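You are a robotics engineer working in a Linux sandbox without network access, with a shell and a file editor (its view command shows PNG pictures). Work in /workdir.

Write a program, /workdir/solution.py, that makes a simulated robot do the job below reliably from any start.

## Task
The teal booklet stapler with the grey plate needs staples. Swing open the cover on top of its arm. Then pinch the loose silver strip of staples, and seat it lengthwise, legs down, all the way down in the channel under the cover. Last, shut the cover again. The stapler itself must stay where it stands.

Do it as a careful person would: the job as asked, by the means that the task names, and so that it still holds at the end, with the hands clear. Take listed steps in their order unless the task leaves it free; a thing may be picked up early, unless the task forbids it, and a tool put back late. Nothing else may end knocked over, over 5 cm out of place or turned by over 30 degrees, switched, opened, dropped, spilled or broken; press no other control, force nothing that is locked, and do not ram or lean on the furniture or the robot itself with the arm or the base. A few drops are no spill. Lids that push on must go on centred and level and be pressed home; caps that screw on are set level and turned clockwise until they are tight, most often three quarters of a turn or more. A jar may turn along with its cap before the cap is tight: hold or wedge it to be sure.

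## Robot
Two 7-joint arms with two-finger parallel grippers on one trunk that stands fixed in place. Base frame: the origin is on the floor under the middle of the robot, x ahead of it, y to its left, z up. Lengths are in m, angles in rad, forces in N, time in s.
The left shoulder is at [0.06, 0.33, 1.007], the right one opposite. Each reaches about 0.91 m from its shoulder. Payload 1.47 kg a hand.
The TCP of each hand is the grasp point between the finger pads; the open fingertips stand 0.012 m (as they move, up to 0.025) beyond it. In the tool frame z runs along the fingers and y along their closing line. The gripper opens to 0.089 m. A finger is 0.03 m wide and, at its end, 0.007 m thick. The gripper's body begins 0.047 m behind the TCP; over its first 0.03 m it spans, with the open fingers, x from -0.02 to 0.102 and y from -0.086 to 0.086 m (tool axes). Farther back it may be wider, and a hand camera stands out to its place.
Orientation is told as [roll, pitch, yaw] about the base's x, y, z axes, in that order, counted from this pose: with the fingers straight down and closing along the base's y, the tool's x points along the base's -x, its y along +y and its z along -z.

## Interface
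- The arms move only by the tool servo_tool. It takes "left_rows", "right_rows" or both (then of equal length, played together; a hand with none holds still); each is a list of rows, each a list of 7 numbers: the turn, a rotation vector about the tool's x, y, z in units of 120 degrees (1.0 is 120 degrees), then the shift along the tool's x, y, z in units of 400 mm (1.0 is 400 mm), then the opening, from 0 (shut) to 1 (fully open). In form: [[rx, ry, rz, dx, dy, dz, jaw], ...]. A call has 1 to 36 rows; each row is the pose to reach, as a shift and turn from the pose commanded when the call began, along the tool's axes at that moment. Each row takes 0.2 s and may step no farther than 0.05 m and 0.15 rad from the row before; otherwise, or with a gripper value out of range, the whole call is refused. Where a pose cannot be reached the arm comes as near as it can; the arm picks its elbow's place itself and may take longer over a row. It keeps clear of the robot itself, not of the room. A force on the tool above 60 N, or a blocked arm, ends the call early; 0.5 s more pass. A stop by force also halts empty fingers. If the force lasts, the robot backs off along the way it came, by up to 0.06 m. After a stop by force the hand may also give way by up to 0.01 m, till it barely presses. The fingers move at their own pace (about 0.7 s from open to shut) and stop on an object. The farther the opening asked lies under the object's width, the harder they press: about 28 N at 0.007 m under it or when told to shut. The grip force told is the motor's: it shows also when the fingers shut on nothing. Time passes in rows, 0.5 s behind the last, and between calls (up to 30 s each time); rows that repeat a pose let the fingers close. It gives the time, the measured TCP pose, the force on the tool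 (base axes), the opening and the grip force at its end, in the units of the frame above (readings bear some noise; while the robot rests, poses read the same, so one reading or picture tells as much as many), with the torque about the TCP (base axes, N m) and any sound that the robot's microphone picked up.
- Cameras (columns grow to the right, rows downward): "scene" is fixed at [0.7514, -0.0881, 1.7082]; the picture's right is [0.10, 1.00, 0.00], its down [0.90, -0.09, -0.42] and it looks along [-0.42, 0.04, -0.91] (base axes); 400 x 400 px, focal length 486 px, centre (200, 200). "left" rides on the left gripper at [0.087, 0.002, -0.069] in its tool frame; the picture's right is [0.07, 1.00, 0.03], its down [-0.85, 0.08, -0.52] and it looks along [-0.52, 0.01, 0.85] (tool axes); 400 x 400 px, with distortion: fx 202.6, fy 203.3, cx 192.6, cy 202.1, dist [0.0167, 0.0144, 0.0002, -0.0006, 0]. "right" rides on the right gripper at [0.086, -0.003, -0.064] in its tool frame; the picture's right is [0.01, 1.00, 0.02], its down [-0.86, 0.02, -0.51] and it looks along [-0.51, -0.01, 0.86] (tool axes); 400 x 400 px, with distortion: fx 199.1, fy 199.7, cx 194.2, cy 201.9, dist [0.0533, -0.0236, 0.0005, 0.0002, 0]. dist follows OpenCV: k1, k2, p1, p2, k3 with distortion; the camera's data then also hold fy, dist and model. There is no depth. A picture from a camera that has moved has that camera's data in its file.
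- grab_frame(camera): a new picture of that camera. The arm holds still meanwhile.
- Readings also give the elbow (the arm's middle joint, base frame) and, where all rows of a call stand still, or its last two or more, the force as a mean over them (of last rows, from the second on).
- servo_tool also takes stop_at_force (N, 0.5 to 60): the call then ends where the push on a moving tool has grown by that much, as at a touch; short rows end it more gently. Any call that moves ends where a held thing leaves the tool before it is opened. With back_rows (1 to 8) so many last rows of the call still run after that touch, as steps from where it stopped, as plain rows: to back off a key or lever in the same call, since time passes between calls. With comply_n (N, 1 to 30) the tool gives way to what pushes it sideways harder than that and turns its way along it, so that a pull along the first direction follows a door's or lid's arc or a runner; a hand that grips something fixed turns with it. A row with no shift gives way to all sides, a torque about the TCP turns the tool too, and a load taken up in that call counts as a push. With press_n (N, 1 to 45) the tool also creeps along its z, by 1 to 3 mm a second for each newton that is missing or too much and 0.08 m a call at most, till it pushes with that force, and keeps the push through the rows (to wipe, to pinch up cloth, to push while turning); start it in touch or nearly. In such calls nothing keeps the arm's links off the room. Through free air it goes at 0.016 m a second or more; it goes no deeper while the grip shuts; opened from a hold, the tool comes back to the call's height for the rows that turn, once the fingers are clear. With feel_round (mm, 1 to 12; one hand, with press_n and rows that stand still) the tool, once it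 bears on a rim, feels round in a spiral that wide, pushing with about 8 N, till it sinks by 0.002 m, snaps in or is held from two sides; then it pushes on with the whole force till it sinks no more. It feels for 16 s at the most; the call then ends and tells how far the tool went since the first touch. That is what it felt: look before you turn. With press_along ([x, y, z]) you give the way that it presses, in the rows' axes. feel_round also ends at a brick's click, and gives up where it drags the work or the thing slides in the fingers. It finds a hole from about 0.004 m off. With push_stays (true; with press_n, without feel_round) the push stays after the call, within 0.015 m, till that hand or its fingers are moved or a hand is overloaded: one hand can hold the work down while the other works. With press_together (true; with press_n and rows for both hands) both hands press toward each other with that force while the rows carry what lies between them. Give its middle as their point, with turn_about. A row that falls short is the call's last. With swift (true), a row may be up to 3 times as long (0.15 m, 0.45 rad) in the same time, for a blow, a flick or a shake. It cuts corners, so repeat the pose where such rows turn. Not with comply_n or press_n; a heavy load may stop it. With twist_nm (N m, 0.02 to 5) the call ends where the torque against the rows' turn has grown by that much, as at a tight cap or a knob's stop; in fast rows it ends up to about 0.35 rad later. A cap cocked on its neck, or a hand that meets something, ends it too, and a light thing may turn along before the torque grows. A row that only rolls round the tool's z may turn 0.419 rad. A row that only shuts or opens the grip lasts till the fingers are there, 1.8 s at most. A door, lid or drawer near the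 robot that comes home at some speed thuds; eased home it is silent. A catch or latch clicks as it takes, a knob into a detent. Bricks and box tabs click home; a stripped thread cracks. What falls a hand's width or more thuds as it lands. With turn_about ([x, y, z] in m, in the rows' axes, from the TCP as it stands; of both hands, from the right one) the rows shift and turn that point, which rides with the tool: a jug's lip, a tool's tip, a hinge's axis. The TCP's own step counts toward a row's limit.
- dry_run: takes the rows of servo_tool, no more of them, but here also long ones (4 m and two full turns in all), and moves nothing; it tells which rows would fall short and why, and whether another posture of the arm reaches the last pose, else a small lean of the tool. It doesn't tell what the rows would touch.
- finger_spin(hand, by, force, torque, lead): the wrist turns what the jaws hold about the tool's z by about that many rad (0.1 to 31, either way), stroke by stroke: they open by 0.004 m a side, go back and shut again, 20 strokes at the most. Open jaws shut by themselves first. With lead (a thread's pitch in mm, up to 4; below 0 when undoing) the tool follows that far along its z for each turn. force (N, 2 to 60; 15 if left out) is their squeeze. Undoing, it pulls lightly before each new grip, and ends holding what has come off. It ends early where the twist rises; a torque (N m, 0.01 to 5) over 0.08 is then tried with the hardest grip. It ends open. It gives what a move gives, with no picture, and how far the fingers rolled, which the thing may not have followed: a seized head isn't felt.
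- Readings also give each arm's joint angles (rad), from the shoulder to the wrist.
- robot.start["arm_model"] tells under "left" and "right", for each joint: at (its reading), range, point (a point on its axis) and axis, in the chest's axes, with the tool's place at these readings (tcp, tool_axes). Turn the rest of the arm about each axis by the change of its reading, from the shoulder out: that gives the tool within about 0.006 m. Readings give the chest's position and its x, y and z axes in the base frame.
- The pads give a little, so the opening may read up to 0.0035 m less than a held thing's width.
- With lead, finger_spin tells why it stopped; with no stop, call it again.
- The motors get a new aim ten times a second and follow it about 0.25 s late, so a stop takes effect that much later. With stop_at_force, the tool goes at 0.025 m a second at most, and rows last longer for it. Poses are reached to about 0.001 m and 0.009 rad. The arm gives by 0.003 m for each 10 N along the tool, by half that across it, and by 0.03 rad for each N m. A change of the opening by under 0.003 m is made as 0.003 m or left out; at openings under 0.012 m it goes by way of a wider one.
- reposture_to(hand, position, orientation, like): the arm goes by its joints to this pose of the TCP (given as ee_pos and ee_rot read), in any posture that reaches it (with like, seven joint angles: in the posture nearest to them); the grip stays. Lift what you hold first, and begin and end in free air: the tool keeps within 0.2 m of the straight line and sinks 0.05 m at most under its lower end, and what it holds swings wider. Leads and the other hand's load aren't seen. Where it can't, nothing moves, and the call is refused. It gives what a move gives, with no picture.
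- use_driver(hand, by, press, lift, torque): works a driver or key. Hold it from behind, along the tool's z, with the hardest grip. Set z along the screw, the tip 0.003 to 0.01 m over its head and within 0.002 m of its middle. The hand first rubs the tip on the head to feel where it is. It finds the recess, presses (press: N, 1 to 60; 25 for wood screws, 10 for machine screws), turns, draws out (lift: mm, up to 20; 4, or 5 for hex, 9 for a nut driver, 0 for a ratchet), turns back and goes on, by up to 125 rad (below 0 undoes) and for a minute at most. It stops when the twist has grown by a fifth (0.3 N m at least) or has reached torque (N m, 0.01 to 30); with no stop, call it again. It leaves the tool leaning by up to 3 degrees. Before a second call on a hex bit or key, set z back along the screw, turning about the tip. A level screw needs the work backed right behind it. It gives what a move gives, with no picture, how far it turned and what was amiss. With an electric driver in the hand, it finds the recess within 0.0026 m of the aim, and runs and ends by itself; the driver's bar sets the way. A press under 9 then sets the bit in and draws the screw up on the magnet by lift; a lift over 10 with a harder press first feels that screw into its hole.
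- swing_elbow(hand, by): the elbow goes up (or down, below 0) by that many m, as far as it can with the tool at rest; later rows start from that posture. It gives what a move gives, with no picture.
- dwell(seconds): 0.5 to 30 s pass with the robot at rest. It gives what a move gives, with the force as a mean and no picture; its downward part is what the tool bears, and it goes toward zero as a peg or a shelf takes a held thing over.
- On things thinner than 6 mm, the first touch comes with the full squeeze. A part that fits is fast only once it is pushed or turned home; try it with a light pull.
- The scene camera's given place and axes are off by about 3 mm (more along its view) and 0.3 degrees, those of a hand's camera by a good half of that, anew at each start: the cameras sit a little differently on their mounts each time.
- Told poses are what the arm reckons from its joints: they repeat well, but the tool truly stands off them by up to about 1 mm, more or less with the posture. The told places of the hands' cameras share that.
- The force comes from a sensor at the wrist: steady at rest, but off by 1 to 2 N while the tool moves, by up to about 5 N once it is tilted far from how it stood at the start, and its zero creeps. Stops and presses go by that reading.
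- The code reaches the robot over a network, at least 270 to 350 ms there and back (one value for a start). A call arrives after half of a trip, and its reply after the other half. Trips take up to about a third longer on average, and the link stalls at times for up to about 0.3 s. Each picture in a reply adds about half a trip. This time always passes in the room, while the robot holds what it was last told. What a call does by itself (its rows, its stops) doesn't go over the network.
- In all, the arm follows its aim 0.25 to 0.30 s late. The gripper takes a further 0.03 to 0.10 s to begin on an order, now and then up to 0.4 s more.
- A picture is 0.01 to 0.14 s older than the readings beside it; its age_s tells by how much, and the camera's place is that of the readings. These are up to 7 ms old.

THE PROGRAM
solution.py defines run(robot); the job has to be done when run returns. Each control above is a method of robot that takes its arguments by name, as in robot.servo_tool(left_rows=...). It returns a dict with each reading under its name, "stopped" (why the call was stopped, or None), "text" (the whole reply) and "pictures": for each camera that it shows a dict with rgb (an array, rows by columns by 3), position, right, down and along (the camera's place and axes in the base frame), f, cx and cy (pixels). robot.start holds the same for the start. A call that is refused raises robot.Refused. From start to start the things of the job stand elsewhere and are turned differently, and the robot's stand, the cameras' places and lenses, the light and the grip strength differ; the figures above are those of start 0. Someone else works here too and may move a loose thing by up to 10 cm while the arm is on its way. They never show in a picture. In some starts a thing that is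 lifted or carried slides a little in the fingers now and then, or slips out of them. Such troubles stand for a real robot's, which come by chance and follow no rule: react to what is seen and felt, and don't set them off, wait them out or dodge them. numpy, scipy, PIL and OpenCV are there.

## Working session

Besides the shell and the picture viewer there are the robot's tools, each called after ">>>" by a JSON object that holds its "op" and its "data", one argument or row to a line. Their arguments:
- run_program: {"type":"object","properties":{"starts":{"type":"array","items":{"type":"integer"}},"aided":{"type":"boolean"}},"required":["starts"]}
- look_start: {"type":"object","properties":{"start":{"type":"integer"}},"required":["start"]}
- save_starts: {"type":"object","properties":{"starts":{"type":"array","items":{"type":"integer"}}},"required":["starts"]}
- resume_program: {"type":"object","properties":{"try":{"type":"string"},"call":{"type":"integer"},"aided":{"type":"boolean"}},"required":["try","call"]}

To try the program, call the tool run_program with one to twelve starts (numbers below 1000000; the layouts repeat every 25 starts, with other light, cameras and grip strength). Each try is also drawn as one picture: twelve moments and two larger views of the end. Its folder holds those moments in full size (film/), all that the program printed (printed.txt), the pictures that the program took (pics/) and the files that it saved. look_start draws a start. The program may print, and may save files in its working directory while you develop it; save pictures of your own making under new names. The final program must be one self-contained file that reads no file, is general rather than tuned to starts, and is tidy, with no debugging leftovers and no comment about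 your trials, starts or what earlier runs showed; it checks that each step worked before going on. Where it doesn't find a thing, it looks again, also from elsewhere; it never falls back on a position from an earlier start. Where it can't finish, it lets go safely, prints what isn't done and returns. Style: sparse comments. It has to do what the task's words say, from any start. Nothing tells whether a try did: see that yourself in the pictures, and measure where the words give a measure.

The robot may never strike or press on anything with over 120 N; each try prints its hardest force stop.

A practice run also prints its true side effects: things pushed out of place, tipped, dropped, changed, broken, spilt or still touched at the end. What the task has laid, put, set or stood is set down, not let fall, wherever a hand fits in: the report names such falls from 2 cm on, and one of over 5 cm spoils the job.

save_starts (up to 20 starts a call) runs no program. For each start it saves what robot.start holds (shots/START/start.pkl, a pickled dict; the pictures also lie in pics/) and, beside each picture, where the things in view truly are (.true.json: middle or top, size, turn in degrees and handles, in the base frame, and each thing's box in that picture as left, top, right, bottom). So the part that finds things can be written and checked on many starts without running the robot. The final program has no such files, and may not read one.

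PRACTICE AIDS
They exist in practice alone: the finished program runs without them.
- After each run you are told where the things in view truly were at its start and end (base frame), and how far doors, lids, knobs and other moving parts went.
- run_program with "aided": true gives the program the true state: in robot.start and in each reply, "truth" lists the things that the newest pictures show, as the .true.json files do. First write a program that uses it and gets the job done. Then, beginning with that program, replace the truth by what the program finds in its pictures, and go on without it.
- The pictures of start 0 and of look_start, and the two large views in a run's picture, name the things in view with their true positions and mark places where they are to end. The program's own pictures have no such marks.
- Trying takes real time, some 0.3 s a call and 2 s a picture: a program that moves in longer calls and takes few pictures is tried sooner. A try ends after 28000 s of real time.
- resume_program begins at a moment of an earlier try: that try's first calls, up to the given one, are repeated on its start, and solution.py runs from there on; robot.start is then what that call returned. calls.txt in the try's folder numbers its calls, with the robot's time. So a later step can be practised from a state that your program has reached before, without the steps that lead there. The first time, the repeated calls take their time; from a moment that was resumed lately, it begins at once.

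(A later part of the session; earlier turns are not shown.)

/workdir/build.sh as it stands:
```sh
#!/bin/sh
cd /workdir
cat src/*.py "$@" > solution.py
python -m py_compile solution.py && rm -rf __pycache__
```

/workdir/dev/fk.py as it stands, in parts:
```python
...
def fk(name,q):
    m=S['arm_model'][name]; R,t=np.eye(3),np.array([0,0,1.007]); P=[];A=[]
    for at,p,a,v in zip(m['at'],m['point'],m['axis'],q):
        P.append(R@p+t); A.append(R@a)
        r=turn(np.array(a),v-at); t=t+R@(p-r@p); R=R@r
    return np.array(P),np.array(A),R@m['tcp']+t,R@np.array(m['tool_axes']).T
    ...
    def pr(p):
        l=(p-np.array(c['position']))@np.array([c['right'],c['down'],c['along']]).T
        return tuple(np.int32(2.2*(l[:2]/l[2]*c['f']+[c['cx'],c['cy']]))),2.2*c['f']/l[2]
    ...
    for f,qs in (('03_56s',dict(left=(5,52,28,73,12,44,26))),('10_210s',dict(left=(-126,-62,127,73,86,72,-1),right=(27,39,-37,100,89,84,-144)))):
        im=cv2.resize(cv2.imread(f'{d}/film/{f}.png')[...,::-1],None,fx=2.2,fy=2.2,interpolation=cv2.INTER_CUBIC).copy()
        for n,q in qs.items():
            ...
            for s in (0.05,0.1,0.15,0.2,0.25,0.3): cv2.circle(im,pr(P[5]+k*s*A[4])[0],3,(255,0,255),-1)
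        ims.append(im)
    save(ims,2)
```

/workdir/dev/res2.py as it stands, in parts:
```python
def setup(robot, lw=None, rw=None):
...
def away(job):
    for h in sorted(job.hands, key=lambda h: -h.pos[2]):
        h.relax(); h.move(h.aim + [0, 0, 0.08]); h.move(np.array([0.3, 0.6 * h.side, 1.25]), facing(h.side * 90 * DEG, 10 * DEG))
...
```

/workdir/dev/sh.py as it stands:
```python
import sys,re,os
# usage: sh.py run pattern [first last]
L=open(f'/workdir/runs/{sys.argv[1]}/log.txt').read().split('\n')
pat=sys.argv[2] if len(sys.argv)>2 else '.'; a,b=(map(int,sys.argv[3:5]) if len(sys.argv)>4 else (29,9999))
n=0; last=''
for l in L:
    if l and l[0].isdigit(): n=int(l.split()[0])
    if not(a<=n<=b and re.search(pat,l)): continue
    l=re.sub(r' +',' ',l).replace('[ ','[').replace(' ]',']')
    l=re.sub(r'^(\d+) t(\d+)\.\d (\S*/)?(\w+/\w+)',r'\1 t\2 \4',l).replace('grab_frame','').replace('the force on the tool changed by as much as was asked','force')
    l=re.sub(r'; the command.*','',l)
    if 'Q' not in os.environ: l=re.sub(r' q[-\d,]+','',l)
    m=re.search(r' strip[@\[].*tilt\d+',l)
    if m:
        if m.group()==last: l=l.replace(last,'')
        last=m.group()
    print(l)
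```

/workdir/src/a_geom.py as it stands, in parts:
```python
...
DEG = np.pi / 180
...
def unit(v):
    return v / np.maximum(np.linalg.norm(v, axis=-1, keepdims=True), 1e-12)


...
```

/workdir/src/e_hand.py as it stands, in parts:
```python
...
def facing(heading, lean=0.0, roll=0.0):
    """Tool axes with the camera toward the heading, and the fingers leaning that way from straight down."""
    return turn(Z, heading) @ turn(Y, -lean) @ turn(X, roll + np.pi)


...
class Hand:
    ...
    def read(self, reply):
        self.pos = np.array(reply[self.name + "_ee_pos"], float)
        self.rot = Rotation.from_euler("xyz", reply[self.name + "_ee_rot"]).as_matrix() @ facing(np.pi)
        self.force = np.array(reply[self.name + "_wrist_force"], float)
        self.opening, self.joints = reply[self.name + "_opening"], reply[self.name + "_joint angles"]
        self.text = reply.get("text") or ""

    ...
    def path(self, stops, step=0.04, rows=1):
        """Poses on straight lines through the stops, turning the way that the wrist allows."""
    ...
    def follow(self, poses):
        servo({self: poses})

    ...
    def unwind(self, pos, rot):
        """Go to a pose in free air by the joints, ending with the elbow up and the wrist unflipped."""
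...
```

View /workdir/dev/m.png

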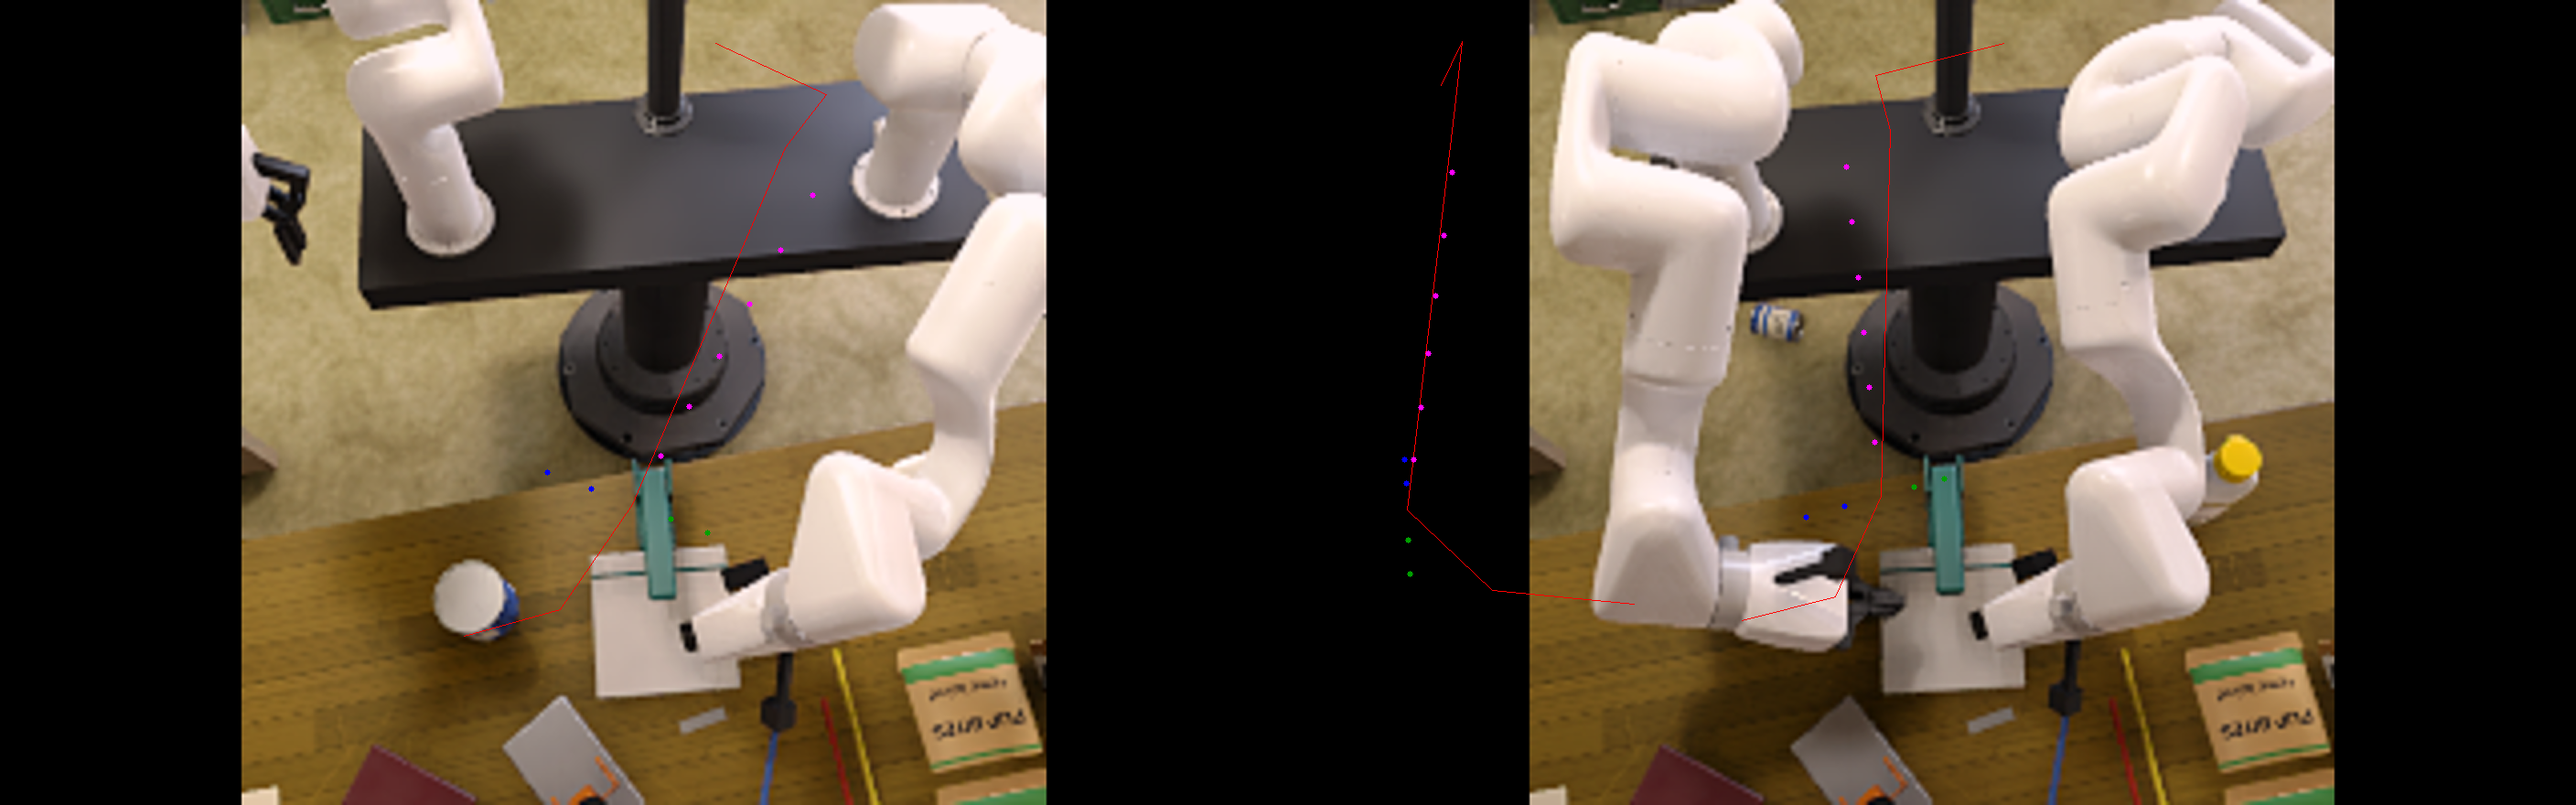

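```bash
cd /workdir/dev && sed -i "s/png')\[...,::-1\]/png')[:,120:520,::-1]/" fk.py && python - <<'EOF'
s=open('fk.py').read()
s=s.replace("        ims.append(im)","""            o=A[5]*(1 if n=='left' else -1); f5=k*A[4]
            for cen,r in [(P[5]+0.015*o,0.05),(P[5]+0.05*o,0.045),(P[5]+0.045*o+0.06*f5,0.04),(P[5]+0.015*o+0.12*f5,0.045),(P[5]+0.19*f5,0.045),(p-0.13*R[:,2],0.045),(p-0.18*R[:,2],0.045),(p-0.24*R[:,2],0.05),(p+R@[0.08,0,-0.068],0.027),(p+R@[0,0.02,-0.085],0.04),(p+R@[0,-0.02,-0.085],0.04)]:
                uv,sc=pr(cen); cv2.circle(im,uv,int(r*sc),(0,0,0),1)
        ims.append(im)""")
open('fk.py','w').write(s)
EOF
python fk.py >/dev/null
```

```text
(no output)
```

View /workdir/dev/m.png

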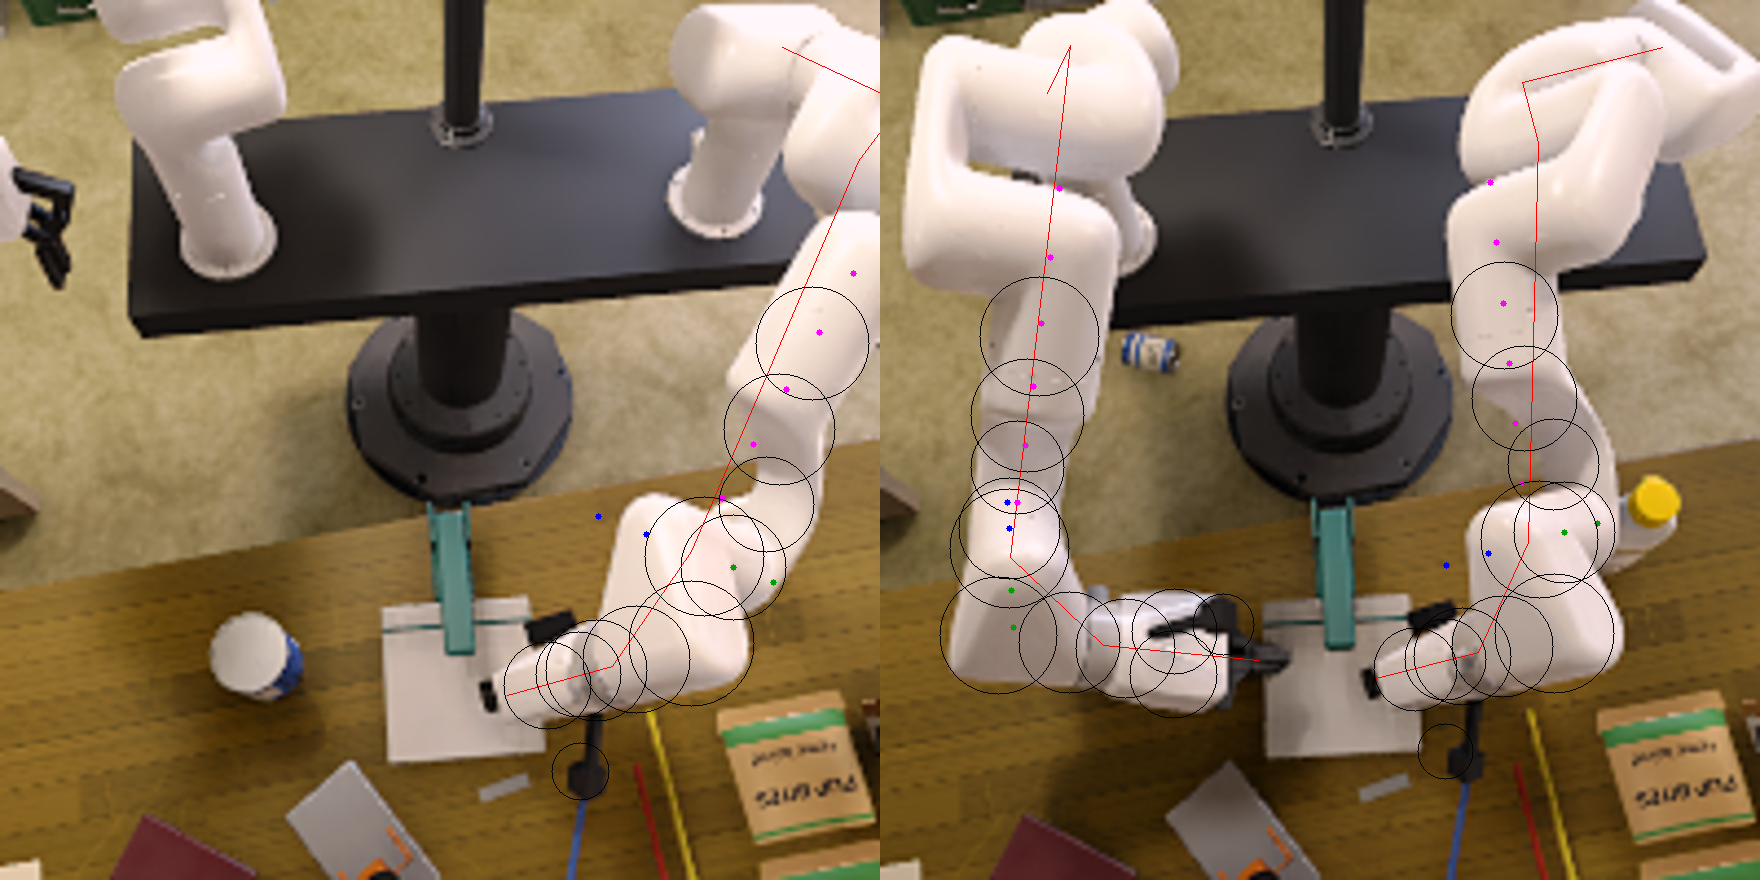

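```bash
cd /workdir/dev && cat > post.py <<'EOF'
from fk import *
import re
rows=[]
for d in sorted(sum((glob.glob(f'/workdir/runs/{r}_*') for r in sys.argv[1:]),[])):
    out=[]
    for l in open(d+'/log.txt'):
        for m in re.finditer(r' ([lr])\d+ p\[[^\]]*\] f\[[^\]]*\] op\S+ q([-\d,]+)',l):
            n='left' if m[1]=='l' else 'right'; q=np.array(eval(m[2])); P,A,p,R=fk(n,np.radians(q)); side=1 if n=='left' else -1
            u=unit(P[4]-P[0]); e=P[3]-P[0]; up=unit(Z-u*(u@Z)); sw=np.degrees(np.arctan2(e@np.cross(up,u)*side,e@up))
            who=l.split()[2]; rows.append((n,side,P,A,p,R,sw,who,q))
            if who.endswith(('touch','open_cover/grip')) or who.endswith('park/travel'): out.append('%s%s:%d/%d/%d'%(m[1],who.split('/')[-2][:2],sw,q[0],q[4]))
    print(d.split('_start')[-1],' '.join(out[:16]))
for h in (0,0.1,0.2,0.3,0.4):
    E=[];B=[]
    for n,side,P,A,p,R,sw,who,q in rows:
        if P[4][2]<1.12 and abs(q[4])<110:
            back=p-0.247*R[:,2]; o=unit(R[:,:2]@((P[0]+h*Z-back)@R[:,:2])); w=back+0.076*o; b=w+0.055*side*np.cross(R[:,2],o)
            E.append(np.linalg.norm(w-P[4])); B.append(np.linalg.norm(b-P[4]-0.055*side*A[5]))
    print(h,np.percentile(E,[50,90,99]),np.percentile(B,[50,90,99]))
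EOF
python post.py 092 089
```

```text
0 rpa:28/10/-11 lho:29/1/3 rop:8/-1/-56 rop:-28/-15/-95 rpa:53/36/-25 lli:13/-13/103 lla:19/1/45 lpa:-9/-31/10 rpa:-31/-56/23
20 lpa:-1/-22/6 rho:-16/26/63 lop:-38/-100/36 lop:-54/-44/32 lpa:13/-5/-3 rpa:40/24/-18 lli:0/18/89 lpa:12/-7/-2 lli:-15/44/-26 lla:68/-14/-42 lpa:71/-127/-35 rpa:-19/-43/16
5 lpa:20/3/-6 rho:-6/14/47 lop:22/15/-64 lop:4/19/-100 lpa:50/33/-23 rpa:23/6/-8 lli:62/133/-24 lla:57/161/-28 lpa:61/42/-29 rpa:63/-136/-30
7 rpa:27/10/-11 lho:23/8/9 rop:7/-1/-65 rop:-59/-39/-47 rpa:50/34/-24 lpa:-4/-27/9 rli:-12/29/77 rla:-4/19/68 rpa:50/-147/-24
12 rpa:28/12/-11 lho:16/6/19 rop:23/-10/-68 rop:14/10/-78 rpa:53/36/-25 lpa:-3/-25/7 rli:-13/40/-25 rla:10/-8/39 rpa:-14/-38/14 lpr:-25/-90/40 lpa:52/-145/-24
13 rpa:3/-18/4 lho:6/6/38 rop:-35/-82/26 rop:-61/-25/8 rpa:20/3/-7 lli:-4/11/-22 lla:20/-28/25 lpr:-49/-78/55 lpa:50/-147/-23
15 rpa:7/-12/1 lho:7/11/34 rop:-26/-88/14 rop:-64/-18/18 rpa:15/-3/-4 lli:-2/4/70 lla:3/21/72 lpa:3/-17/3 rpr:-22/-90/3 rpa:50/-146/-24
17 rpa:30/15/-13 lho:21/5/12 lpa:-3/-25/7 rpa:27/10/-10 lho:42/-8/-16 lpa:-35/-59/24 rpa:12/-7/-1 lho:-45/-127/83 rpr:-23/30/93 rpa:13/-5/-3 lho:-45/-127/85 lpa:-38/-66/29
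18 rpa:25/8/-9 lho:19/11/15 rop:12/-8/-61 rop:-30/-16/-69 rpa:48/32/-22 lli:25/-26/31 lla:28/-8/26 lpa:-24/-48/19 rpr:2/18/-48 rpa:-31/-57/23
19 lpa:12/-7/-2 rho:-9/16/55 lop:29/13/-67 lop:4/8/-107 lpa:47/32/-23 rpa:18/1/-6 lli:3/27/-89 lfe:70/-1/-41 lfe:67/-12/-43 lpa:75/-125/-36 rpa:18/1/-6 ldr:23/-1/-36 lli:89/-36/-43 lpa:-20/-44/17 lli:79/-36/-34 lse:19/0/3
21 rpa:28/11/-11 lho:30/11/-6 rop:0/0/-36 rop:7/20/-127 rpa:-10/-61/-166 lpa:-9/-31/11 rli:19/15/30 rla:9/-29/49 rpr:-60/-81/89 rpa:-77/-98/44
22 rpa:24/7/-8 lho:14/10/22 rop:22/-20/-75 rop:-53/-19/-27 rpa:39/23/-17 lli:0/0/82 lla:5/17/61 lpa:0/-21/5 rpr:8/2/-59 rpa:3/-18/4
4 rpa:25/9/-10 lho:23/11/9 rop:8/-6/-63 rop:-49/-27/-43 rpa:43/28/-20 ldr:34/-38/52 lli:34/-50/43 lla:34/-7/10 lpa:-26/-50/19 rpr:0/16/-44 rpa:-27/-52/21
6 lpa:-1/-22/6 rho:-8/16/58 lop:-39/-98/37 lop:-53/-42/38 lpa:18/0/-5 rpa:28/11/-11 lli:40/137/30 lla:51/176/-15 lpa:74/176/-36 lpa:74/176/-36 lpa:73/175/-36 lpa:73/176/-36 lpa:71/175/-33 lpa:71/176/-33
8 rpa:32/15/-13 lho:20/3/12 rop:0/21/-29 rop:-41/-40/-30 rpa:-18/-81/-159 lli:-1/21/-54 lla:29/-9/-38 lpa:71/-129/-34 rpr:17/-21/-61 rpa:63/-136/-30
9 rpa:7/-12/1 lho:13/2/24 rop:-35/-97/19 rop:-58/-38/-10 rpa:27/11/-10 lli:3/7/-50 lpa:25/9/-10 lpa:25/9/-10 lpa:24/7/-9 rli:23/19/37 rpa:-5/-29/9 ldr:-10/37/-21 lli:24/-32/-10 lse:17/1/-33 lli:50/-64/14 lse:12/4/-28
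0 [0.0334 0.0617 0.0877] [0.0413 0.0762 0.1083]
0.1 [0.0331 0.0575 0.0867] [0.0408 0.071  0.107 ]
0.2 [0.0316 0.0547 0.0875] [0.039  0.0675 0.108 ]
0.3 [0.0264 0.0584 0.0958] [0.0326 0.0722 0.1182]
0.4 [0.0214 0.0672 0.1089] [0.0265 0.0829 0.1344]
```

```bash
cd /workdir && cat > dev/x17.py <<'EOF'
def q(H): return ','.join('%.0f' % a for a in np.degrees(H.joints))
def swing(robot, H, by=0.3):
    t = robot.t; p = H.pos; a = q(H)
    try:
        r = robot.swing_elbow(hand=H.name, by=by); H.read(r)
        print(a, '->', q(H), 'dt%.1f' % (robot.t - t), np.round(1000 * (H.pos - p), 1), np.round(1000 * (H.pos - H.aim), 1), r['stopped'], [l[:150] for l in r['text'].split('\n') if not l.startswith(('time', 'left', 'right', 'chest'))])
    except robot.Refused as e: print(a, 'refused', e)
def run(robot):
    robot, job = setup(robot); H = job.left
    swing(robot, H); swing(robot, H)
    for goal in [(np.array([0.5, 0.11, 1.1]), facing(-41 * DEG, 45 * DEG)), (np.array([0.5, 0.11, 0.88]), facing(-41 * DEG, 45 * DEG)), (np.array([0.565, -0.17, 0.95]), facing(-108 * DEG, 45 * DEG)), (np.array([0.565, -0.1, 1.1]), facing(-108 * DEG, 45 * DEG)), (np.array([0.36, 0.42, 1.17]), facing(0, 15 * DEG))]:
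        P = H.path([goal], step=0.03)
        for k in range(0, len(P), 10):
            H.follow(P[k:k + 10]); swing(robot, H)
    t = robot.t; H.unwind(np.array([0.5, 0.11, 1.17]), facing(60 * DEG, 45 * DEG)); print('unwind', q(H), robot.t - t); swing(robot, H)
    away(job)
EOF
./build.sh dev/rec.py dev/res2.py dev/x17.py
```

```text
(no output)
```

>>> {"op": "resume_program", "data": {
  "try": "092_start6",
  "call": 56,
  "aided": true
}}

```text
start 6: the program ran to its end; ended at 166 s after 24 calls; force stops 0; side effects: none; picture: runs/093_start6/film.png
truly, at the start (base frame, m): stapler cover middle [0.551, -0.179, 0.856], turned to -0.0 degrees (shut 0.0, open 100.0); strip of staples middle [0.502, 0.11, 0.794], turned -130.0 degrees; stapler magazine top [0.56, -0.182, 0.839], turned 72.0 degrees; stapler arm middle [0.56, -0.182, 0.838], turned to -0.0 degrees (shut 0.0, open 11.0)
truly, at the end (base frame, m): stapler cover middle [0.455, -0.147, 0.914], turned to 95.8 degrees (shut 0.0, open 100.0); strip of staples middle [0.502, 0.11, 0.794], turned -130.0 degrees; stapler magazine top [0.56, -0.182, 0.839], turned 71.0 degrees
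truly, parts that move: stapler cover turns from 0 (shut) to 100 (open) degrees: -0 at the start, -0 to 95.8 on the way, 95.8 at the end; stapler arm turns from 0 (shut) to 11 (open) degrees: -0 at the start, -0 to -0 on the way, -0 at the end; embosser lever turns from 0 (shut) to 20 (open) degrees: -0 at the start, -0 to -0 on the way, -0 at the end; postal scale tare button slides from 0 (shut) to 2 (open) mm: -0 at the start, -0 to -0 on the way, -0 at the end; tag punch lever turns from 0 (shut) to 22 (open) degrees: -0 at the start, -0 to -0 on the way, -0 at the end
0,-41,-12,122,-5,84,-10 -> 0,-41,-12,122,-5,84,-10 dt115.8 [ 0.   0.  -0.1] [ 0.   0.  -0.1] None []
0,-41,-12,122,-5,84,-10 -> 0,-41,-12,122,-5,84,-10 dt1.2 [0. 0. 0.] [ 0.   0.  -0.1] None []
24,-33,-4,139,12,35,-23 -> 24,-33,-4,139,12,35,-23 dt1.1 [-0.1 -0.1 -0.1] [-0.2  0.4  1.5] None []
33,-25,-8,138,20,24,-32 -> 33,-25,-8,138,20,24,-32 dt1.2 [0.1 0.1 0. ] [-0.8  0.1  1. ] None []
124,-32,-89,151,46,-25,-71 -> 123,-18,-102,155,-3,-21,-23 dt2.0 [1.  0.  0.8] [ 0.  -0.3  1. ] None []
174,-64,-110,74,-19,54,-64 -> 175,-62,-112,74,-16,53,-65 dt1.3 [-0.1 -0.2  0.3] [-0.2  1.   2. ] None []
166,-51,-104,68,-10,70,-63 -> 172,-42,-120,68,7,69,-72 dt1.5 [-0.2 -0.1 -0.5] [-0.5 -0.2  0.3] None []
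132,42,-141,122,52,81,-68 -> 156,33,-153,123,39,70,-59 dt1.6 [0.1 0.  0.4] [-0.6  0.4 -0.2] None []
124,44,-161,121,23,90,-39 -> 131,43,-164,121,19,88,-36 dt1.3 [ 0.4 -1.  -0.3] [-0.5  0.1 -0.2] None []
unwind -68,-37,86,87,-7,87,80 6.199999999999989
-68,-37,86,87,-7,87,80 -> -97,-10,139,84,-37,97,100 dt2.0 [0.8 0.7 0.7] [0.8 0.7 0.7] None []
```

```bash
cd /workdir && sed -i "s/    l=re.sub(r'; the command.\*','',l)/    l=re.sub(r'; the command.*','',l); l=re.sub(r' ## (hardest|stops so)[^#]*',' ',l)/" dev/sh.py && python dev/sh.py 092_start19 . 56 306 | grep -v 'dry_run cov[0-9]*$' | grep -v 'settle\|survey\|dry_run$' | sed 's/ cov[0-9]*//; s/ f\[[^]]*\]//' | cut -c1-200
```

```text
56 t103 hover/travel dry_run strip[535 78 802] yaw105 tilt0
57 t112 hover/travel r26 p[858. -63. 885.3] op0.0888
58 t112 reach_strip/sight_strip 
 near r0.03 0.02 [863.3 -61.6 798.8] 143 on its side
60 t122 park/travel r30 p[360.4 -419.3 1168.7] op0.0888
62 t129 hover/travel l24 p[530.8 79.5 885.7] op0.0883
63 t129 reach_strip/sight_strip 
 near r0.03 0.77 [535.3 78.5 798.8] 105 legs down
65 t133 hover/travel l4 p[530.6 78. 842.1] op0.0725
66 t133 seat_strip/reach_strip 
 near r0.02 0.83 [535.6 78.3 798.8] 105 legs down
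 hollow 0.010
 grasp left merit 2.01 heading 15 lean 45 chan 1.00
70 t142 lift_strip/touch l19 p[532.5 77. 823.3] op0.0643 ## stopped in row 13 (left hand): force
71 t143 lift_strip/lift_strip l1 p[532.7 77.1 826.7] op0.0643
72 t145 lift_strip/grip l1 p[532.8 77.1 826.5] op0.0520 strip[535 77 802] yaw104 tilt0
73 t146 lift_strip/lift_strip l3 p[532.2 77. 846.7] op0.0520 strip[535 77 822] yaw104 tilt0
74 t146 lay_in/travel dry_run strip[535 78 822] yaw104 tilt0
75 t152 lay_in/travel l23 p[597.5 -110.2 900.6] op0.0473 strip[588 -95 808] yaw159 tilt167 ## stopped in row 20 (left hand): the held thing left the tool
77 t154 fell_into_channel/travel l5 p[617.1 -137. 905.1] op0.0000
78 t161 fell_into_channel/touch l28 p[622.5 -139.3 881.3] op0.0000 ## stopped in row 28 (left hand): force
 over_floor 1.5
79 t164 seat_strip/fell_into_channel l13 p[617.9 -136.4 906.] op0.0000 strip[588 -95 802] yaw160 tilt180
81 t167 fell_into_channel/travel l4 p[568. -122.2 895.2] op0.0000
82 t173 fell_into_channel/touch l28 p[572.5 -124.5 870.4] op0.0000 ## stopped in row 28 (left hand): force
 over_floor 0.7
83 t177 seat_strip/fell_into_channel l13 p[568.5 -122.1 895.7] op0.0000
84 t178.7 withdraw l3 p[573.5 -100.2 927.7] op0.0000
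86 t185 park/travel l29 p[359.1 420.7 1170.] op0.0000
88 t191 hover/travel r21 p[611.1 -110.5 1005.2] op0.0888
89 t191 reach_strip/sight_strip 
 near r0.13 0.68 [588. -94.3 798.8] 159 legs down
91 t209 park/travel r21 p[360. -419.7 1168.9] op0.0888
93 t217 hover/travel l31 p[582.1 -83.3 850.3] op0.0000
94 t222 drag/touch l31 p[582.1 -83.7 830.9] op0.0000 ## stopped in row 23 (left hand): force
95 t224 drag/push l5 p[581.2 -83.1 830.7] op0.0000 strip[587 -94 802] yaw160 tilt180
96 t228 reach_strip/drag l16 p[561.8 -6.3 830.8] op0.0000 strip[568 -18 802] yaw160 tilt180
97 t229 reach_strip/drag l3 p[560.6 -5.2 847.9] op0.0000
99 t233 hover/travel l10 p[570.5 -12.8 885.3] op0.0888
100 t233 reach_strip/sight_strip 
 near r0.03 0.78 [566.9 -16.8 798.8] 160 legs down
102 t237 hover/travel l4 p[568. -13.5 841.2] op0.0720
103 t237 seat_strip/reach_strip 
 near r0.02 0.72 [567.1 -17. 798.8] 160 legs down
 hollow 0.255
105 t241 hover/travel l4 p[568.9 -12. 840.9] op0.0720
106 t241 seat_strip/reach_strip 
 near r0.02 0.65 [567.6 -17.1 798.8] 160 legs down
 hollow 0.160
 grasp left merit 1.57 heading -110 lean 55 chan 1.00
108 t247 lift_strip/touch l19 p[569.2 -12.2 822.9] op0.0640 ## stopped in row 13 (left hand): force
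109 t249 lift_strip/lift_strip l1 p[569.1 -12.2 826.3] op0.0640
110 t250 lift_strip/grip l1 p[569.1 -12.2 826.3] op0.0520 strip[568 -17 802] yaw160 tilt180
111 t252 lift_strip/lift_strip l3 p[568.9 -12.3 846.6] op0.0520 strip[568 -17 823] yaw160 tilt180
112 t252 hover/travel dry_run strip[568 -17 822] yaw160 tilt180
113 t259 hover/travel l28 p[598.2 31.3 842.1] op0.0475 strip[551 -27 802] yaw-20 tilt180 ## stopped in row 28 (left hand): the held thing left the tool
114 t261.0 withdraw l3 p[605.7 44.3 879.6] op0.0475
116 t267 park/travel l25 p[360.3 420. 1169.8] op0.0475
118 t273 hover/travel l23 p[596. 6.2 1005.1] op0.0888
119 t273 reach_strip/sight_strip 
 near r0.13 0.83 [552.5 -27.1 798.8] 160 legs down
121 t292 hover/travel l19 p[553.9 -23.2 841.7] op0.0720
122 t292 seat_strip/reach_strip 
 near r0.02 0.72 [550.9 -28.2 798.8] 160 legs down
 hollow 0.246
124 t295 hover/travel l4 p[552.7 -23.4 841.3] op0.0720
125 t295 seat_strip/reach_strip 
 near r0.02 0.64 [550.7 -28.3 798.8] 160 legs down
 hollow 0.149
 grasp left merit 1.57 heading -110 lean 55 chan 1.00
127 t302 lift_strip/touch l19 p[552.6 -23.5 823.] op0.0640 ## stopped in row 13 (left hand): force
128 t303 lift_strip/lift_strip l1 p[552.4 -23.2 826.5] op0.0640
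129 t305 lift_strip/grip l1 p[552.3 -23.2 826.4] op0.0520 strip[551 -28 802] yaw-20 tilt180
130 t307 lift_strip/lift_strip l3 p[552.5 -23.1 846.6] op0.0520 strip[551 -28 822] yaw-20 tilt180
132 t314 hover/travel l28 p[598.5 31.7 843.2] op0.0520 strip[587 12 833] yaw150 tilt103
133 t319 set_down/touch l36 p[598.3 31.1 825.4] op0.0520 strip[587 11 816] yaw150 tilt103 ## stopped in row 20 (left hand): force
134 t320 set_down/grip l1 p[598.3 31. 825.3] op0.0720 strip[584 7 802] yaw150 tilt180
135 t321 seat_strip/set_down l1 p[598. 32.2 854.6] op0.0720
137 t328 hover/travel l29 p[590.3 16.9 884.9] op0.0888
138 t328 reach_strip/sight_strip 
 near r0.03 0.66 [583.6 6.2 798.8] 150 legs down
140 t333 hover/travel l5 p[585.3 9.3 841.2] op0.0720
141 t333 seat_strip/reach_strip 
 near r0.02 0.67 [583.6 6.4 798.8] 150 legs down
 hollow 0.240
143 t336 hover/travel l4 p[585.9 11.2 840.7] op0.0720
144 t336 seat_strip/reach_strip 
 near r0.02 0.63 [584.1 5.8 798.8] 150 legs down
 hollow 0.190
 grasp left merit 1.56 heading -120 lean 55 chan 1.00
146 t342 lift_strip/touch l19 p[586.4 10.5 822.8] op0.0640 ## stopped in row 13 (left hand): force
147 t344 lift_strip/lift_strip l1 p[586.3 10.5 826.2] op0.0640
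148 t345 lift_strip/grip l1 p[586.3 10.5 826.] op0.0520
149 t347 lift_strip/lift_strip l3 p[586.9 11. 846.5] op0.0520 strip[585 7 822] yaw150 tilt180
151 t353 hover/travel l25 p[622.9 80.7 843.] op0.0520 strip[604 70 833] yaw-60 tilt103
152 t358 set_down/touch l36 p[622.3 80.8 825.5] op0.0520 strip[603 70 815] yaw-60 tilt103 ## stopped in row 19 (left hand): force
153 t360 set_down/grip l1 p[622.4 80.7 825.5] op0.0720 strip[605 71 805] yaw-60 tilt90
154 t361 seat_strip/set_down l1 p[622.2 80.7 854.9] op0.0720
156 t367 park/travel l25 p[360.2 420.6 1169.4] op0.0720
158 t374 hover/travel r30 p[601.5 67.4 885.6] op0.0888
159 t374 reach_strip/sight_strip 
 near r0.03 0.78 [605.4 71.1 798.8] 120 on its side
161 t379 hover/travel r4 p[603.1 70.3 848.3] op0.0720 ## the right wrist leant on something, up to 30 N ## stopped in row 4 (right hand): the arm was blocked
162 t380.6 withdraw r3 p[573.6 52.9 871.1] op0.0720 
164 t387 park/travel r29 p[361. -421.6 1170.1] op0.0720 
166 t395 hover/travel r30 p[600.6 69.8 886.1] op0.0888 
167 t395 reach_strip/sight_strip 
 near r0.03 0.83 [605.6 71.2 798.8] 120 on its side
169 t399 hover/travel r4 p[600.5 69.3 842.3] op0.0720 
170 t399 seat_strip/reach_strip 
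 near r0.02 0.76 [605.4 70.8 798.8] 120 on its side
 grasp right merit 2.13 heading 30 lean 55 chan -6.91
174 t408 lift_strip/touch r19 p[601.6 68.3 823.3] op0.0640 ## stopped in row 13 (right hand): force
175 t409 lift_strip/lift_strip r1 p[600.6 67.9 825.8] op0.0640 
176 t411 lift_strip/grip r1 p[600.8 68. 826.] op0.0520 strip[605 70 805] yaw-60 tilt90 
177 t413 lift_strip/lift_strip r3 p[600.7 67.7 846.4] op0.0520 strip[605 70 826] yaw-60 tilt90 
179 t418 hover/travel r16 p[606. 1.6 841.9] op0.0520 strip[590 11 831] yaw-120 tilt13 ## the right wrist leant on something, up to 6 N 
180 t422 set_down/touch r36 p[606.2 1.5 825.7] op0.0520 strip[590 11 815] yaw-120 tilt13 ## stopped in row 19 (right hand): force
181 t424 set_down/grip r1 p[606.2 1.6 825.6] op0.0720 strip[588 13 805] yaw-114 tilt90 
182 t425 seat_strip/set_down r1 p[605.3 0.9 855.2] op0.0720 
184 t433 park/travel r27 p[360.2 -421.4 1169.7] op0.0720 
186 t440 hover/travel l27 p[584.2 15.1 885.2] op0.0888 
187 t440 reach_strip/sight_strip 
 near r0.03 0.69 [588.8 12.5 798.8] 66 on its side
189 t444 hover/travel l4 p[585.3 14.6 841.7] op0.0720 
190 t444 seat_strip/reach_strip 
 near r0.02 0.63 [588.5 12.8 798.8] 66 on its side
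 grasp left merit 2.13 heading -24 lean 55 chan 1.00
193 t452 lift_strip/touch l19 p[584.3 14.5 822.6] op0.0640 ## stopped in row 13 (left hand): force
194 t453 lift_strip/lift_strip l1 p[584.4 14.5 825.6] op0.0640 
195 t454 lift_strip/grip l1 p[584.5 14.5 825.7] op0.0520 
196 t456 lift_strip/lift_strip l3 p[584.5 14.8 845.9] op0.0520 strip[589 13 826] yaw-114 tilt90 
197 t456 hover/travel dry_run strip[588 13 825] yaw-114 tilt90
198 t461 hover/travel l18 p[599.6 31.1 842.4] op0.0520 strip[590 15 834] yaw-30 tilt13 
199 t466 set_down/touch l36 p[599.4 31.8 825.6] op0.0520 strip[590 15 817] yaw-30 tilt13 ## stopped in row 19 (left hand): force
200 t467 set_down/grip l1 p[599.4 31.8 825.5] op0.0720 strip[593 17 805] yaw-48 tilt90 
201 t469 seat_strip/set_down l1 p[599.4 31.1 854.7] op0.0720 
203 t477 hover/travel l29 p[590.9 16.7 884.3] op0.0888 
204 t477 reach_strip/sight_strip 
 near r0.03 0.82 [592.8 16.4 798.8] 132 on its side
206 t482 hover/travel l6 p[597.4 20.4 840.8] op0.0720 
207 t482 seat_strip/reach_strip 
 near r0.02 0.81 [592.5 16.5 798.8] 132 on its side
 grasp left merit 1.37 heading -138 lean 55 chan 1.00
210 t489 lift_strip/touch l19 p[596. 20.1 823.] op0.0640 ## stopped in row 12 (left hand): force
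211 t490 lift_strip/lift_strip l1 p[596.4 20.1 826.4] op0.0640 
212 t492 lift_strip/grip l1 p[596.4 19.9 826.6] op0.0520 
213 t494 lift_strip/lift_strip l3 p[596. 20.3 846.7] op0.0520 strip[593 17 826] yaw-48 tilt90 
215 t501 hover/travel l27 p[623.6 81.4 842.6] op0.0520 strip[607 72 833] yaw120 tilt167 
216 t506 set_down/touch l36 p[623.8 80.9 825.5] op0.0520 strip[607 71 816] yaw120 tilt167 ## stopped in row 20 (left hand): force
217 t507 set_down/grip l1 p[623.8 80.9 825.5] op0.0720 strip[606 66 802] yaw149 tilt0 
218 t509 seat_strip/set_down l1 p[623.9 80.8 854.7] op0.0720 
220 t516 park/travel l25 p[361.1 420.2 1169.1] op0.0720 
222 t523 hover/travel r30 p[600.6 66.8 885.8] op0.0888 
223 t523 reach_strip/sight_strip 
 near r0.03 0.91 [606.4 66. 798.8] 148 legs down
225 t532 park/travel r30 p[360.6 -421.4 1169.9] op0.0888 
227 t539 hover/travel l27 p[606.3 64. 841.7] op0.0720 
228 t539 seat_strip/reach_strip 
 near r0.02 0.79 [606. 66.2 798.8] 148 legs down
 hollow 0.001
 grasp left merit 1.92 heading 58 lean 35 chan 1.00
232 t549 lift_strip/touch l19 p[605.4 64.1 824.1] op0.0640 ## stopped in row 14 (left hand): force
233 t550 lift_strip/lift_strip l1 p[604.8 64.3 828.7] op0.0640 
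234 t551 lift_strip/grip l1 p[604.8 63.9 828.4] op0.0520 
235 t552 lift_strip/lift_strip l3 p[604.6 64. 848.4] op0.0520 strip[606 66 822] yaw149 tilt0 
237 t555 lay_in/travel l28 p[604.9 46.4 901.5] op0.0460 strip[542 -33 802] yaw122 tilt0 ## stopped in row 5 (left hand): the held thing left the tool
238 t556.6 withdraw l3 p[588.2 30.7 934.2] op0.0460 
240 t562 park/travel l25 p[360.1 421.1 1169.] op0.0460 
242 t569 hover/travel l23 p[615.2 42.6 1005.8] op0.0888 
243 t569 reach_strip/sight_strip 
 near r0.13 0.87 [543.6 -32.5 798.8] 123 legs down
245 t588 hover/travel l23 p[545.5 -31.1 842.9] op0.0720 
246 t588 seat_strip/reach_strip 
 near r0.02 0.85 [542. -33.8 798.8] 122 legs down
 hollow 0.006
 grasp left merit 1.86 heading -147 lean 35 chan 1.00
248 t595 lift_strip/touch l19 p[544.4 -32.6 824.1] op0.0640 ## stopped in row 14 (left hand): force
249 t596 lift_strip/lift_strip l1 p[544.3 -32.2 828.3] op0.0640 
250 t598 lift_strip/grip l1 p[544.4 -32.3 828.2] op0.0520 strip[543 -34 802] yaw122 tilt0 
251 t600 lift_strip/lift_strip l3 p[543.8 -32.6 848.3] op0.0520 strip[542 -34 822] yaw122 tilt0 
253 t603 lay_in/travel l10 p[606.4 -134.8 901.6] op0.0520 strip@[89 12 12] yaw164 tilt11 
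254 t603 seat_strip/lay_in  strip@[89 13 12] yaw164 tilt11
 fit [523.3 -114.8 847.1 -16.5 96.1] d [3.4 -0.9 0.1 -0.4 0.] ag 0.07 err [-1.7 20.2 0.1 -6. -3.4]
256 t609 hover/travel l17 p[646. -4.6 854.6] op0.0520 strip[649 -6 828] yaw-120 tilt0 
257 t616 set_down/touch l36 p[646. -4.1 828.2] op0.0520 strip[649 -5 802] yaw-120 tilt0 ## stopped in row 30 (left hand): force
258 t618 set_down/grip l1 p[645.3 -4.6 828.3] op0.0720 strip[648 -6 802] yaw-120 tilt0 
259 t619 seat_strip/set_down l1 p[645.4 -5.2 858.1] op0.0720 
260 t621.0 withdraw l3 p[625.4 6.9 890.] op0.0720 
262 t627 park/travel l28 p[359.9 421. 1169.] op0.0720 
264 t635 hover/travel l28 p[641.7 -2.5 885.9] op0.0888 
265 t635 reach_strip/sight_strip 
 near r0.03 0.81 [648.4 -6.1 798.8] 60 legs down
267 t639 hover/travel l4 p[645.4 -3.6 841.9] op0.0720 
268 t639 seat_strip/reach_strip 
 near r0.02 0.79 [648.8 -5.8 798.8] 60 legs down
 hollow 0.013
 grasp left merit 2.05 heading -30 lean 45 chan 1.00
271 t646 lift_strip/touch l19 p[645.2 -4.5 823.6] op0.0640 ## stopped in row 12 (left hand): force
272 t648 lift_strip/lift_strip l1 p[645.2 -4.1 826.7] op0.0640 
273 t649 lift_strip/grip l1 p[645.3 -4.2 826.8] op0.0520 
274 t651 lift_strip/lift_strip l3 p[645.6 -4.7 846.9] op0.0520 strip[648 -6 822] yaw-120 tilt0 
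276 t656 lay_in/travel l17 p[607. -133.2 900.8] op0.0520 strip@[89 14 12] yaw164 tilt11 
277 t656 seat_strip/lay_in  strip@[89 14 13] yaw164 tilt11
 fit [523. -115. 847. -16.5 96.1] d [3.1 -1. 0. -0.4 0.] ag 0.06 err [-2. 20. 0. -5.9 -3.4]
279 t662 hover/travel l17 p[642.1 -2.5 854.7] op0.0520 strip[645 -4 829] yaw-120 tilt1 
280 t669 set_down/touch l36 p[642.1 -2.1 828.] op0.0520 strip[645 -4 802] yaw-120 tilt0 ## stopped in row 30 (left hand): force
281 t671 set_down/grip l1 p[642.1 -2.2 828.] op0.0720 
282 t673 seat_strip/set_down l1 p[640.5 -2.7 856.7] op0.0720 
283 t675.2 withdraw l3 p[616.9 11.6 886.2] op0.0720 
285 t682 park/travel l28 p[359.4 420.5 1169.] op0.0720 
287 t689 hover/travel l28 p[641. -2.7 885.6] op0.0888 
288 t689 reach_strip/sight_strip 
 near r0.03 0.82 [645.5 -4.2 798.8] 60 legs down
290 t693 hover/travel l4 p[641.9 -2.9 841.2] op0.0720 
291 t693 seat_strip/reach_strip 
 near r0.02 0.79 [645.5 -4.2 798.8] 60 legs down
 hollow 0.006
 grasp left merit 2.05 heading -30 lean 45 chan 1.00
293 t700 lift_strip/touch l19 p[641.8 -3. 824.] op0.0640 ## stopped in row 13 (left hand): force
294 t701 lift_strip/lift_strip l1 p[641.7 -2.9 826.9] op0.0640 
295 t702 lift_strip/grip l1 p[642. -2.8 827.3] op0.0520 
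296 t704 lift_strip/lift_strip l3 p[642.5 -2.5 847.1] op0.0520 strip[645 -4 822] yaw-120 tilt0 
298 t709 lay_in/travel l17 p[607. -133.6 900.9] op0.0520 strip@[89 14 12] yaw164 tilt11 
299 t709 seat_strip/lay_in  strip@[90 14 12] yaw164 tilt11
 fit [522.1 -114.9 847. -16.2 96.1] d [2.2 -0.9 0. -0.2 0.] ag 0.03 err [-2.9 20.1 0. -5.7 -3.4]
301 t715 hover/travel l17 p[641.3 -3. 853.1] op0.0520 strip[644 -4 828] yaw-120 tilt0 
302 t718 set_down/touch l36 p[641.2 -2.9 843.2] op0.0473 ## stopped in row 11 (left hand): the held thing left the tool
303 t720.2 withdraw l3 p[617. 11.4 871.7] op0.0473 
305 t727 park/travel l28 p[359.1 419.4 1169.9] op0.0473 
```

```bash
cd /workdir && python dev/sh.py 092_start9 '^ |left the tool|leant|set_down/grip|drag l|drag r|reach_strip/drag|lift_strip/grip|sight_strip' 56 306 | grep -v 'dry_run\|travel .*op0.08' | sed 's/ cov[0-9]*//; s/ f\[[^]]*\]//' | cut -c1-190
```

```text
 fit [499.4 48. 852. -7.2 92.3] d [-0.6 2.5 0.4 -0.5 0.3] ag 0.74 err [0.4 -0. 0. 0.1 -0.4]
61 t111 reach_strip/sight_strip 
 near r0.03 0.83 [663.6 310.1 804.1] 158 legs down
 near r0.02 0.61 [663.4 310. 804.1] 158 legs down
 hollow 0.004
 grasp left merit 1.86 heading 68 lean 35 chan 1.00
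69 t124 lift_strip/grip l1 p[661.6 308.1 832.9] op0.0519 strip[662 310 807] yaw-22 tilt0
72 t128 lay_in/travel l32 p[658.9 297.2 946.7] op0.0477 strip[610 190 811] yaw20 tilt83 ## stopped in row 6 (left hand): the held thing left the tool
78 t140 reach_strip/sight_strip 
 near r0.13 0.44 [611.8 193.5 804.1] 19 on its side
 fit [499.5 48.8 852.7 -7.3 93.1] d [3. -2. -6.3 0.7 -2.9] ag 0.82 err [0.5 0.8 0.7 -0. 0.4]
 afar [('0.65', [796.0, 150.0, 805.0], 148), ('0.63', [858.0, 134.0, 805.0], 148), ('0.52', [610.0, 192.0, 805.0], 20), ('0.26', [764.0, 430.0, 805.0], 28)]
114 t203 reach_strip/sight_strip 
 near r0.03 0.71 [609.3 190.2 804.7] 20 on its side
 near r0.02 0.72 [610. 189.6 804.7] 21 on its side
 grasp right merit 0.81 heading 110 lean 55 chan 0.51
122 t217 lift_strip/grip r1 p[612.4 185.3 830.7] op0.0519 strip[611 190 810] yaw20 tilt90
125 t221 hover/travel r22 p[597. 143.2 970.1] op0.0477 strip[640 153 807] yaw46 tilt180 ## heard: thud ## stopped in row 7 (right hand): the held thing left the tool
131 t234 reach_strip/sight_strip 
 near r0.13 0.79 [640.7 151.8 804.7] 46 legs down
133 t253 hover/travel l24 p[639.9 149.1 857.9] op0.0000
134 t259 drag/touch l31 p[639.8 149.3 838.3] op0.0000 ## stopped in row 23 (left hand): force
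135 t261 drag/push l5 p[639.8 149.3 838.2] op0.0000
136 t265 reach_strip/drag l16 p[687.9 211.6 838.2] op0.0000 strip[684 203 807] yaw49 tilt180
137 t266 reach_strip/drag l3 p[687.2 212.6 854.9] op0.0000
140 t272 reach_strip/sight_strip 
 near r0.03 0.67 [684.2 205. 804.7] 49 legs down
 near r0.02 0.56 [684.7 204.9 804.7] 49 legs down
 hollow 0.151
 near r0.02 0.55 [684.7 204.9 804.7] 49 legs down
 hollow 0.171
 grasp left merit 1.28 heading -41 lean 35 chan 1.00
150 t288 lift_strip/grip l1 p[682.2 206.5 833.1] op0.0519 strip[684 206 807] yaw50 tilt180
155 t300 set_down/grip l1 p[691.4 269.4 830.5] op0.0720 strip[677 293 807] yaw39 tilt180
159 t306 reach_strip/sight_strip 
 near r0.03 0.77 [678.1 292.4 804.7] 39 legs down
 near r0.02 0.56 [678.7 292.9 804.7] 39 legs down
 hollow 0.154
 near r0.02 0.75 [678.4 292.9 804.7] 39 legs down
 hollow 0.108
 near r0.02 0.55 [678.5 292.9 804.7] 39 legs down
 hollow 0.193
 near r0.02 0.74 [678.1 292.9 804.7] 39 legs down
 hollow 0.123
 grasp left merit 2.05 heading -51 lean 55 chan 0.57
177 t332 lift_strip/grip l1 p[674.9 296.8 832.] op0.0519 strip[678 293 807] yaw39 tilt180
182 t344 set_down/grip l1 p[691.1 268.8 831.5] op0.0720 strip[675 295 807] yaw20 tilt180
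186 t350 reach_strip/sight_strip 
 near r0.03 0.73 [675. 294.4 804.7] 20 legs down
 near r0.02 0.62 [675.6 294.5 804.7] 20 legs down
 hollow 0.170
 near r0.02 0.70 [675.8 294.7 804.7] 20 legs down
 hollow 0.133
 grasp left merit 1.91 heading -70 lean 45 chan 0.93
196 t367 lift_strip/grip l1 p[674.3 297.8 833.] op0.0519 strip[676 295 807] yaw20 tilt180
201 t378 set_down/grip l1 p[691.5 268.4 831.6] op0.0720
205 t383 reach_strip/sight_strip 
 near r0.03 0.72 [677.4 293.9 804.7] 26 legs down
 near r0.02 0.60 [677.9 294.2 804.7] 26 legs down
 hollow 0.134
 near r0.02 0.68 [678. 294.2 804.7] 25 legs down
 hollow 0.083
 near r0.02 0.58 [678.1 294.1 804.7] 26 legs down
 hollow 0.132
 near r0.02 0.69 [677.9 294.2 804.7] 25 legs down
 hollow 0.097
 near r0.02 0.57 [677.8 294. 804.7] 26 legs down
 hollow 0.129
 near r0.02 0.69 [677.8 294.4 804.7] 25 legs down
 hollow 0.096
 near r0.02 0.60 [678.1 293.9 804.7] 26 legs down
 hollow 0.133
 near r0.02 0.68 [678.1 294.1 804.7] 25 legs down
 hollow 0.116
235 t429 reach_strip/sight_strip 
 near r0.03 0.72 [677.4 294. 804.7] 26 legs down
 near r0.02 0.59 [678. 294.1 804.7] 26 legs down
 hollow 0.142
 near r0.02 0.69 [677.9 294.5 804.7] 25 legs down
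 hollow 0.076
 near r0.02 0.58 [677.9 294.2 804.7] 26 legs down
 hollow 0.159
 near r0.02 0.70 [677.8 294.4 804.7] 25 legs down
 hollow 0.124
 grasp left merit 1.96 heading -64 lean 55 chan 0.57
251 t453 lift_strip/grip l1 p[675.5 298.5 831.] op0.0519 strip[678 295 807] yaw26 tilt180
256 t465 set_down/grip l1 p[692. 268.4 831.2] op0.0720 strip[687 276 808] yaw30 tilt2
260 t470 reach_strip/sight_strip 
 near r0.03 0.84 [687.8 274.9 804.7] 30 legs down
 near r0.02 0.80 [687.9 275.3 804.7] 30 legs down
 hollow 0.013
 grasp left merit 1.97 heading -60 lean 35 chan 1.00
267 t484 lift_strip/grip l1 p[686.5 277.1 833.2] op0.0519
 fit [498.5 47.6 852.2 -7.3 93.1] d [-1. -1.2 -0.6 -0.1 -0.] ag 0.72 err [-0.5 -0.4 0.2 -0.1 0.4]
 over_floor 1.5
 fit [499. 47.4 851.9 -7.3 0.1] d [0.4 -0.2 -0.3 0. -0.9] ag 0.85 err [-0. -0.6 -0.1 -0.1 0.1]
```

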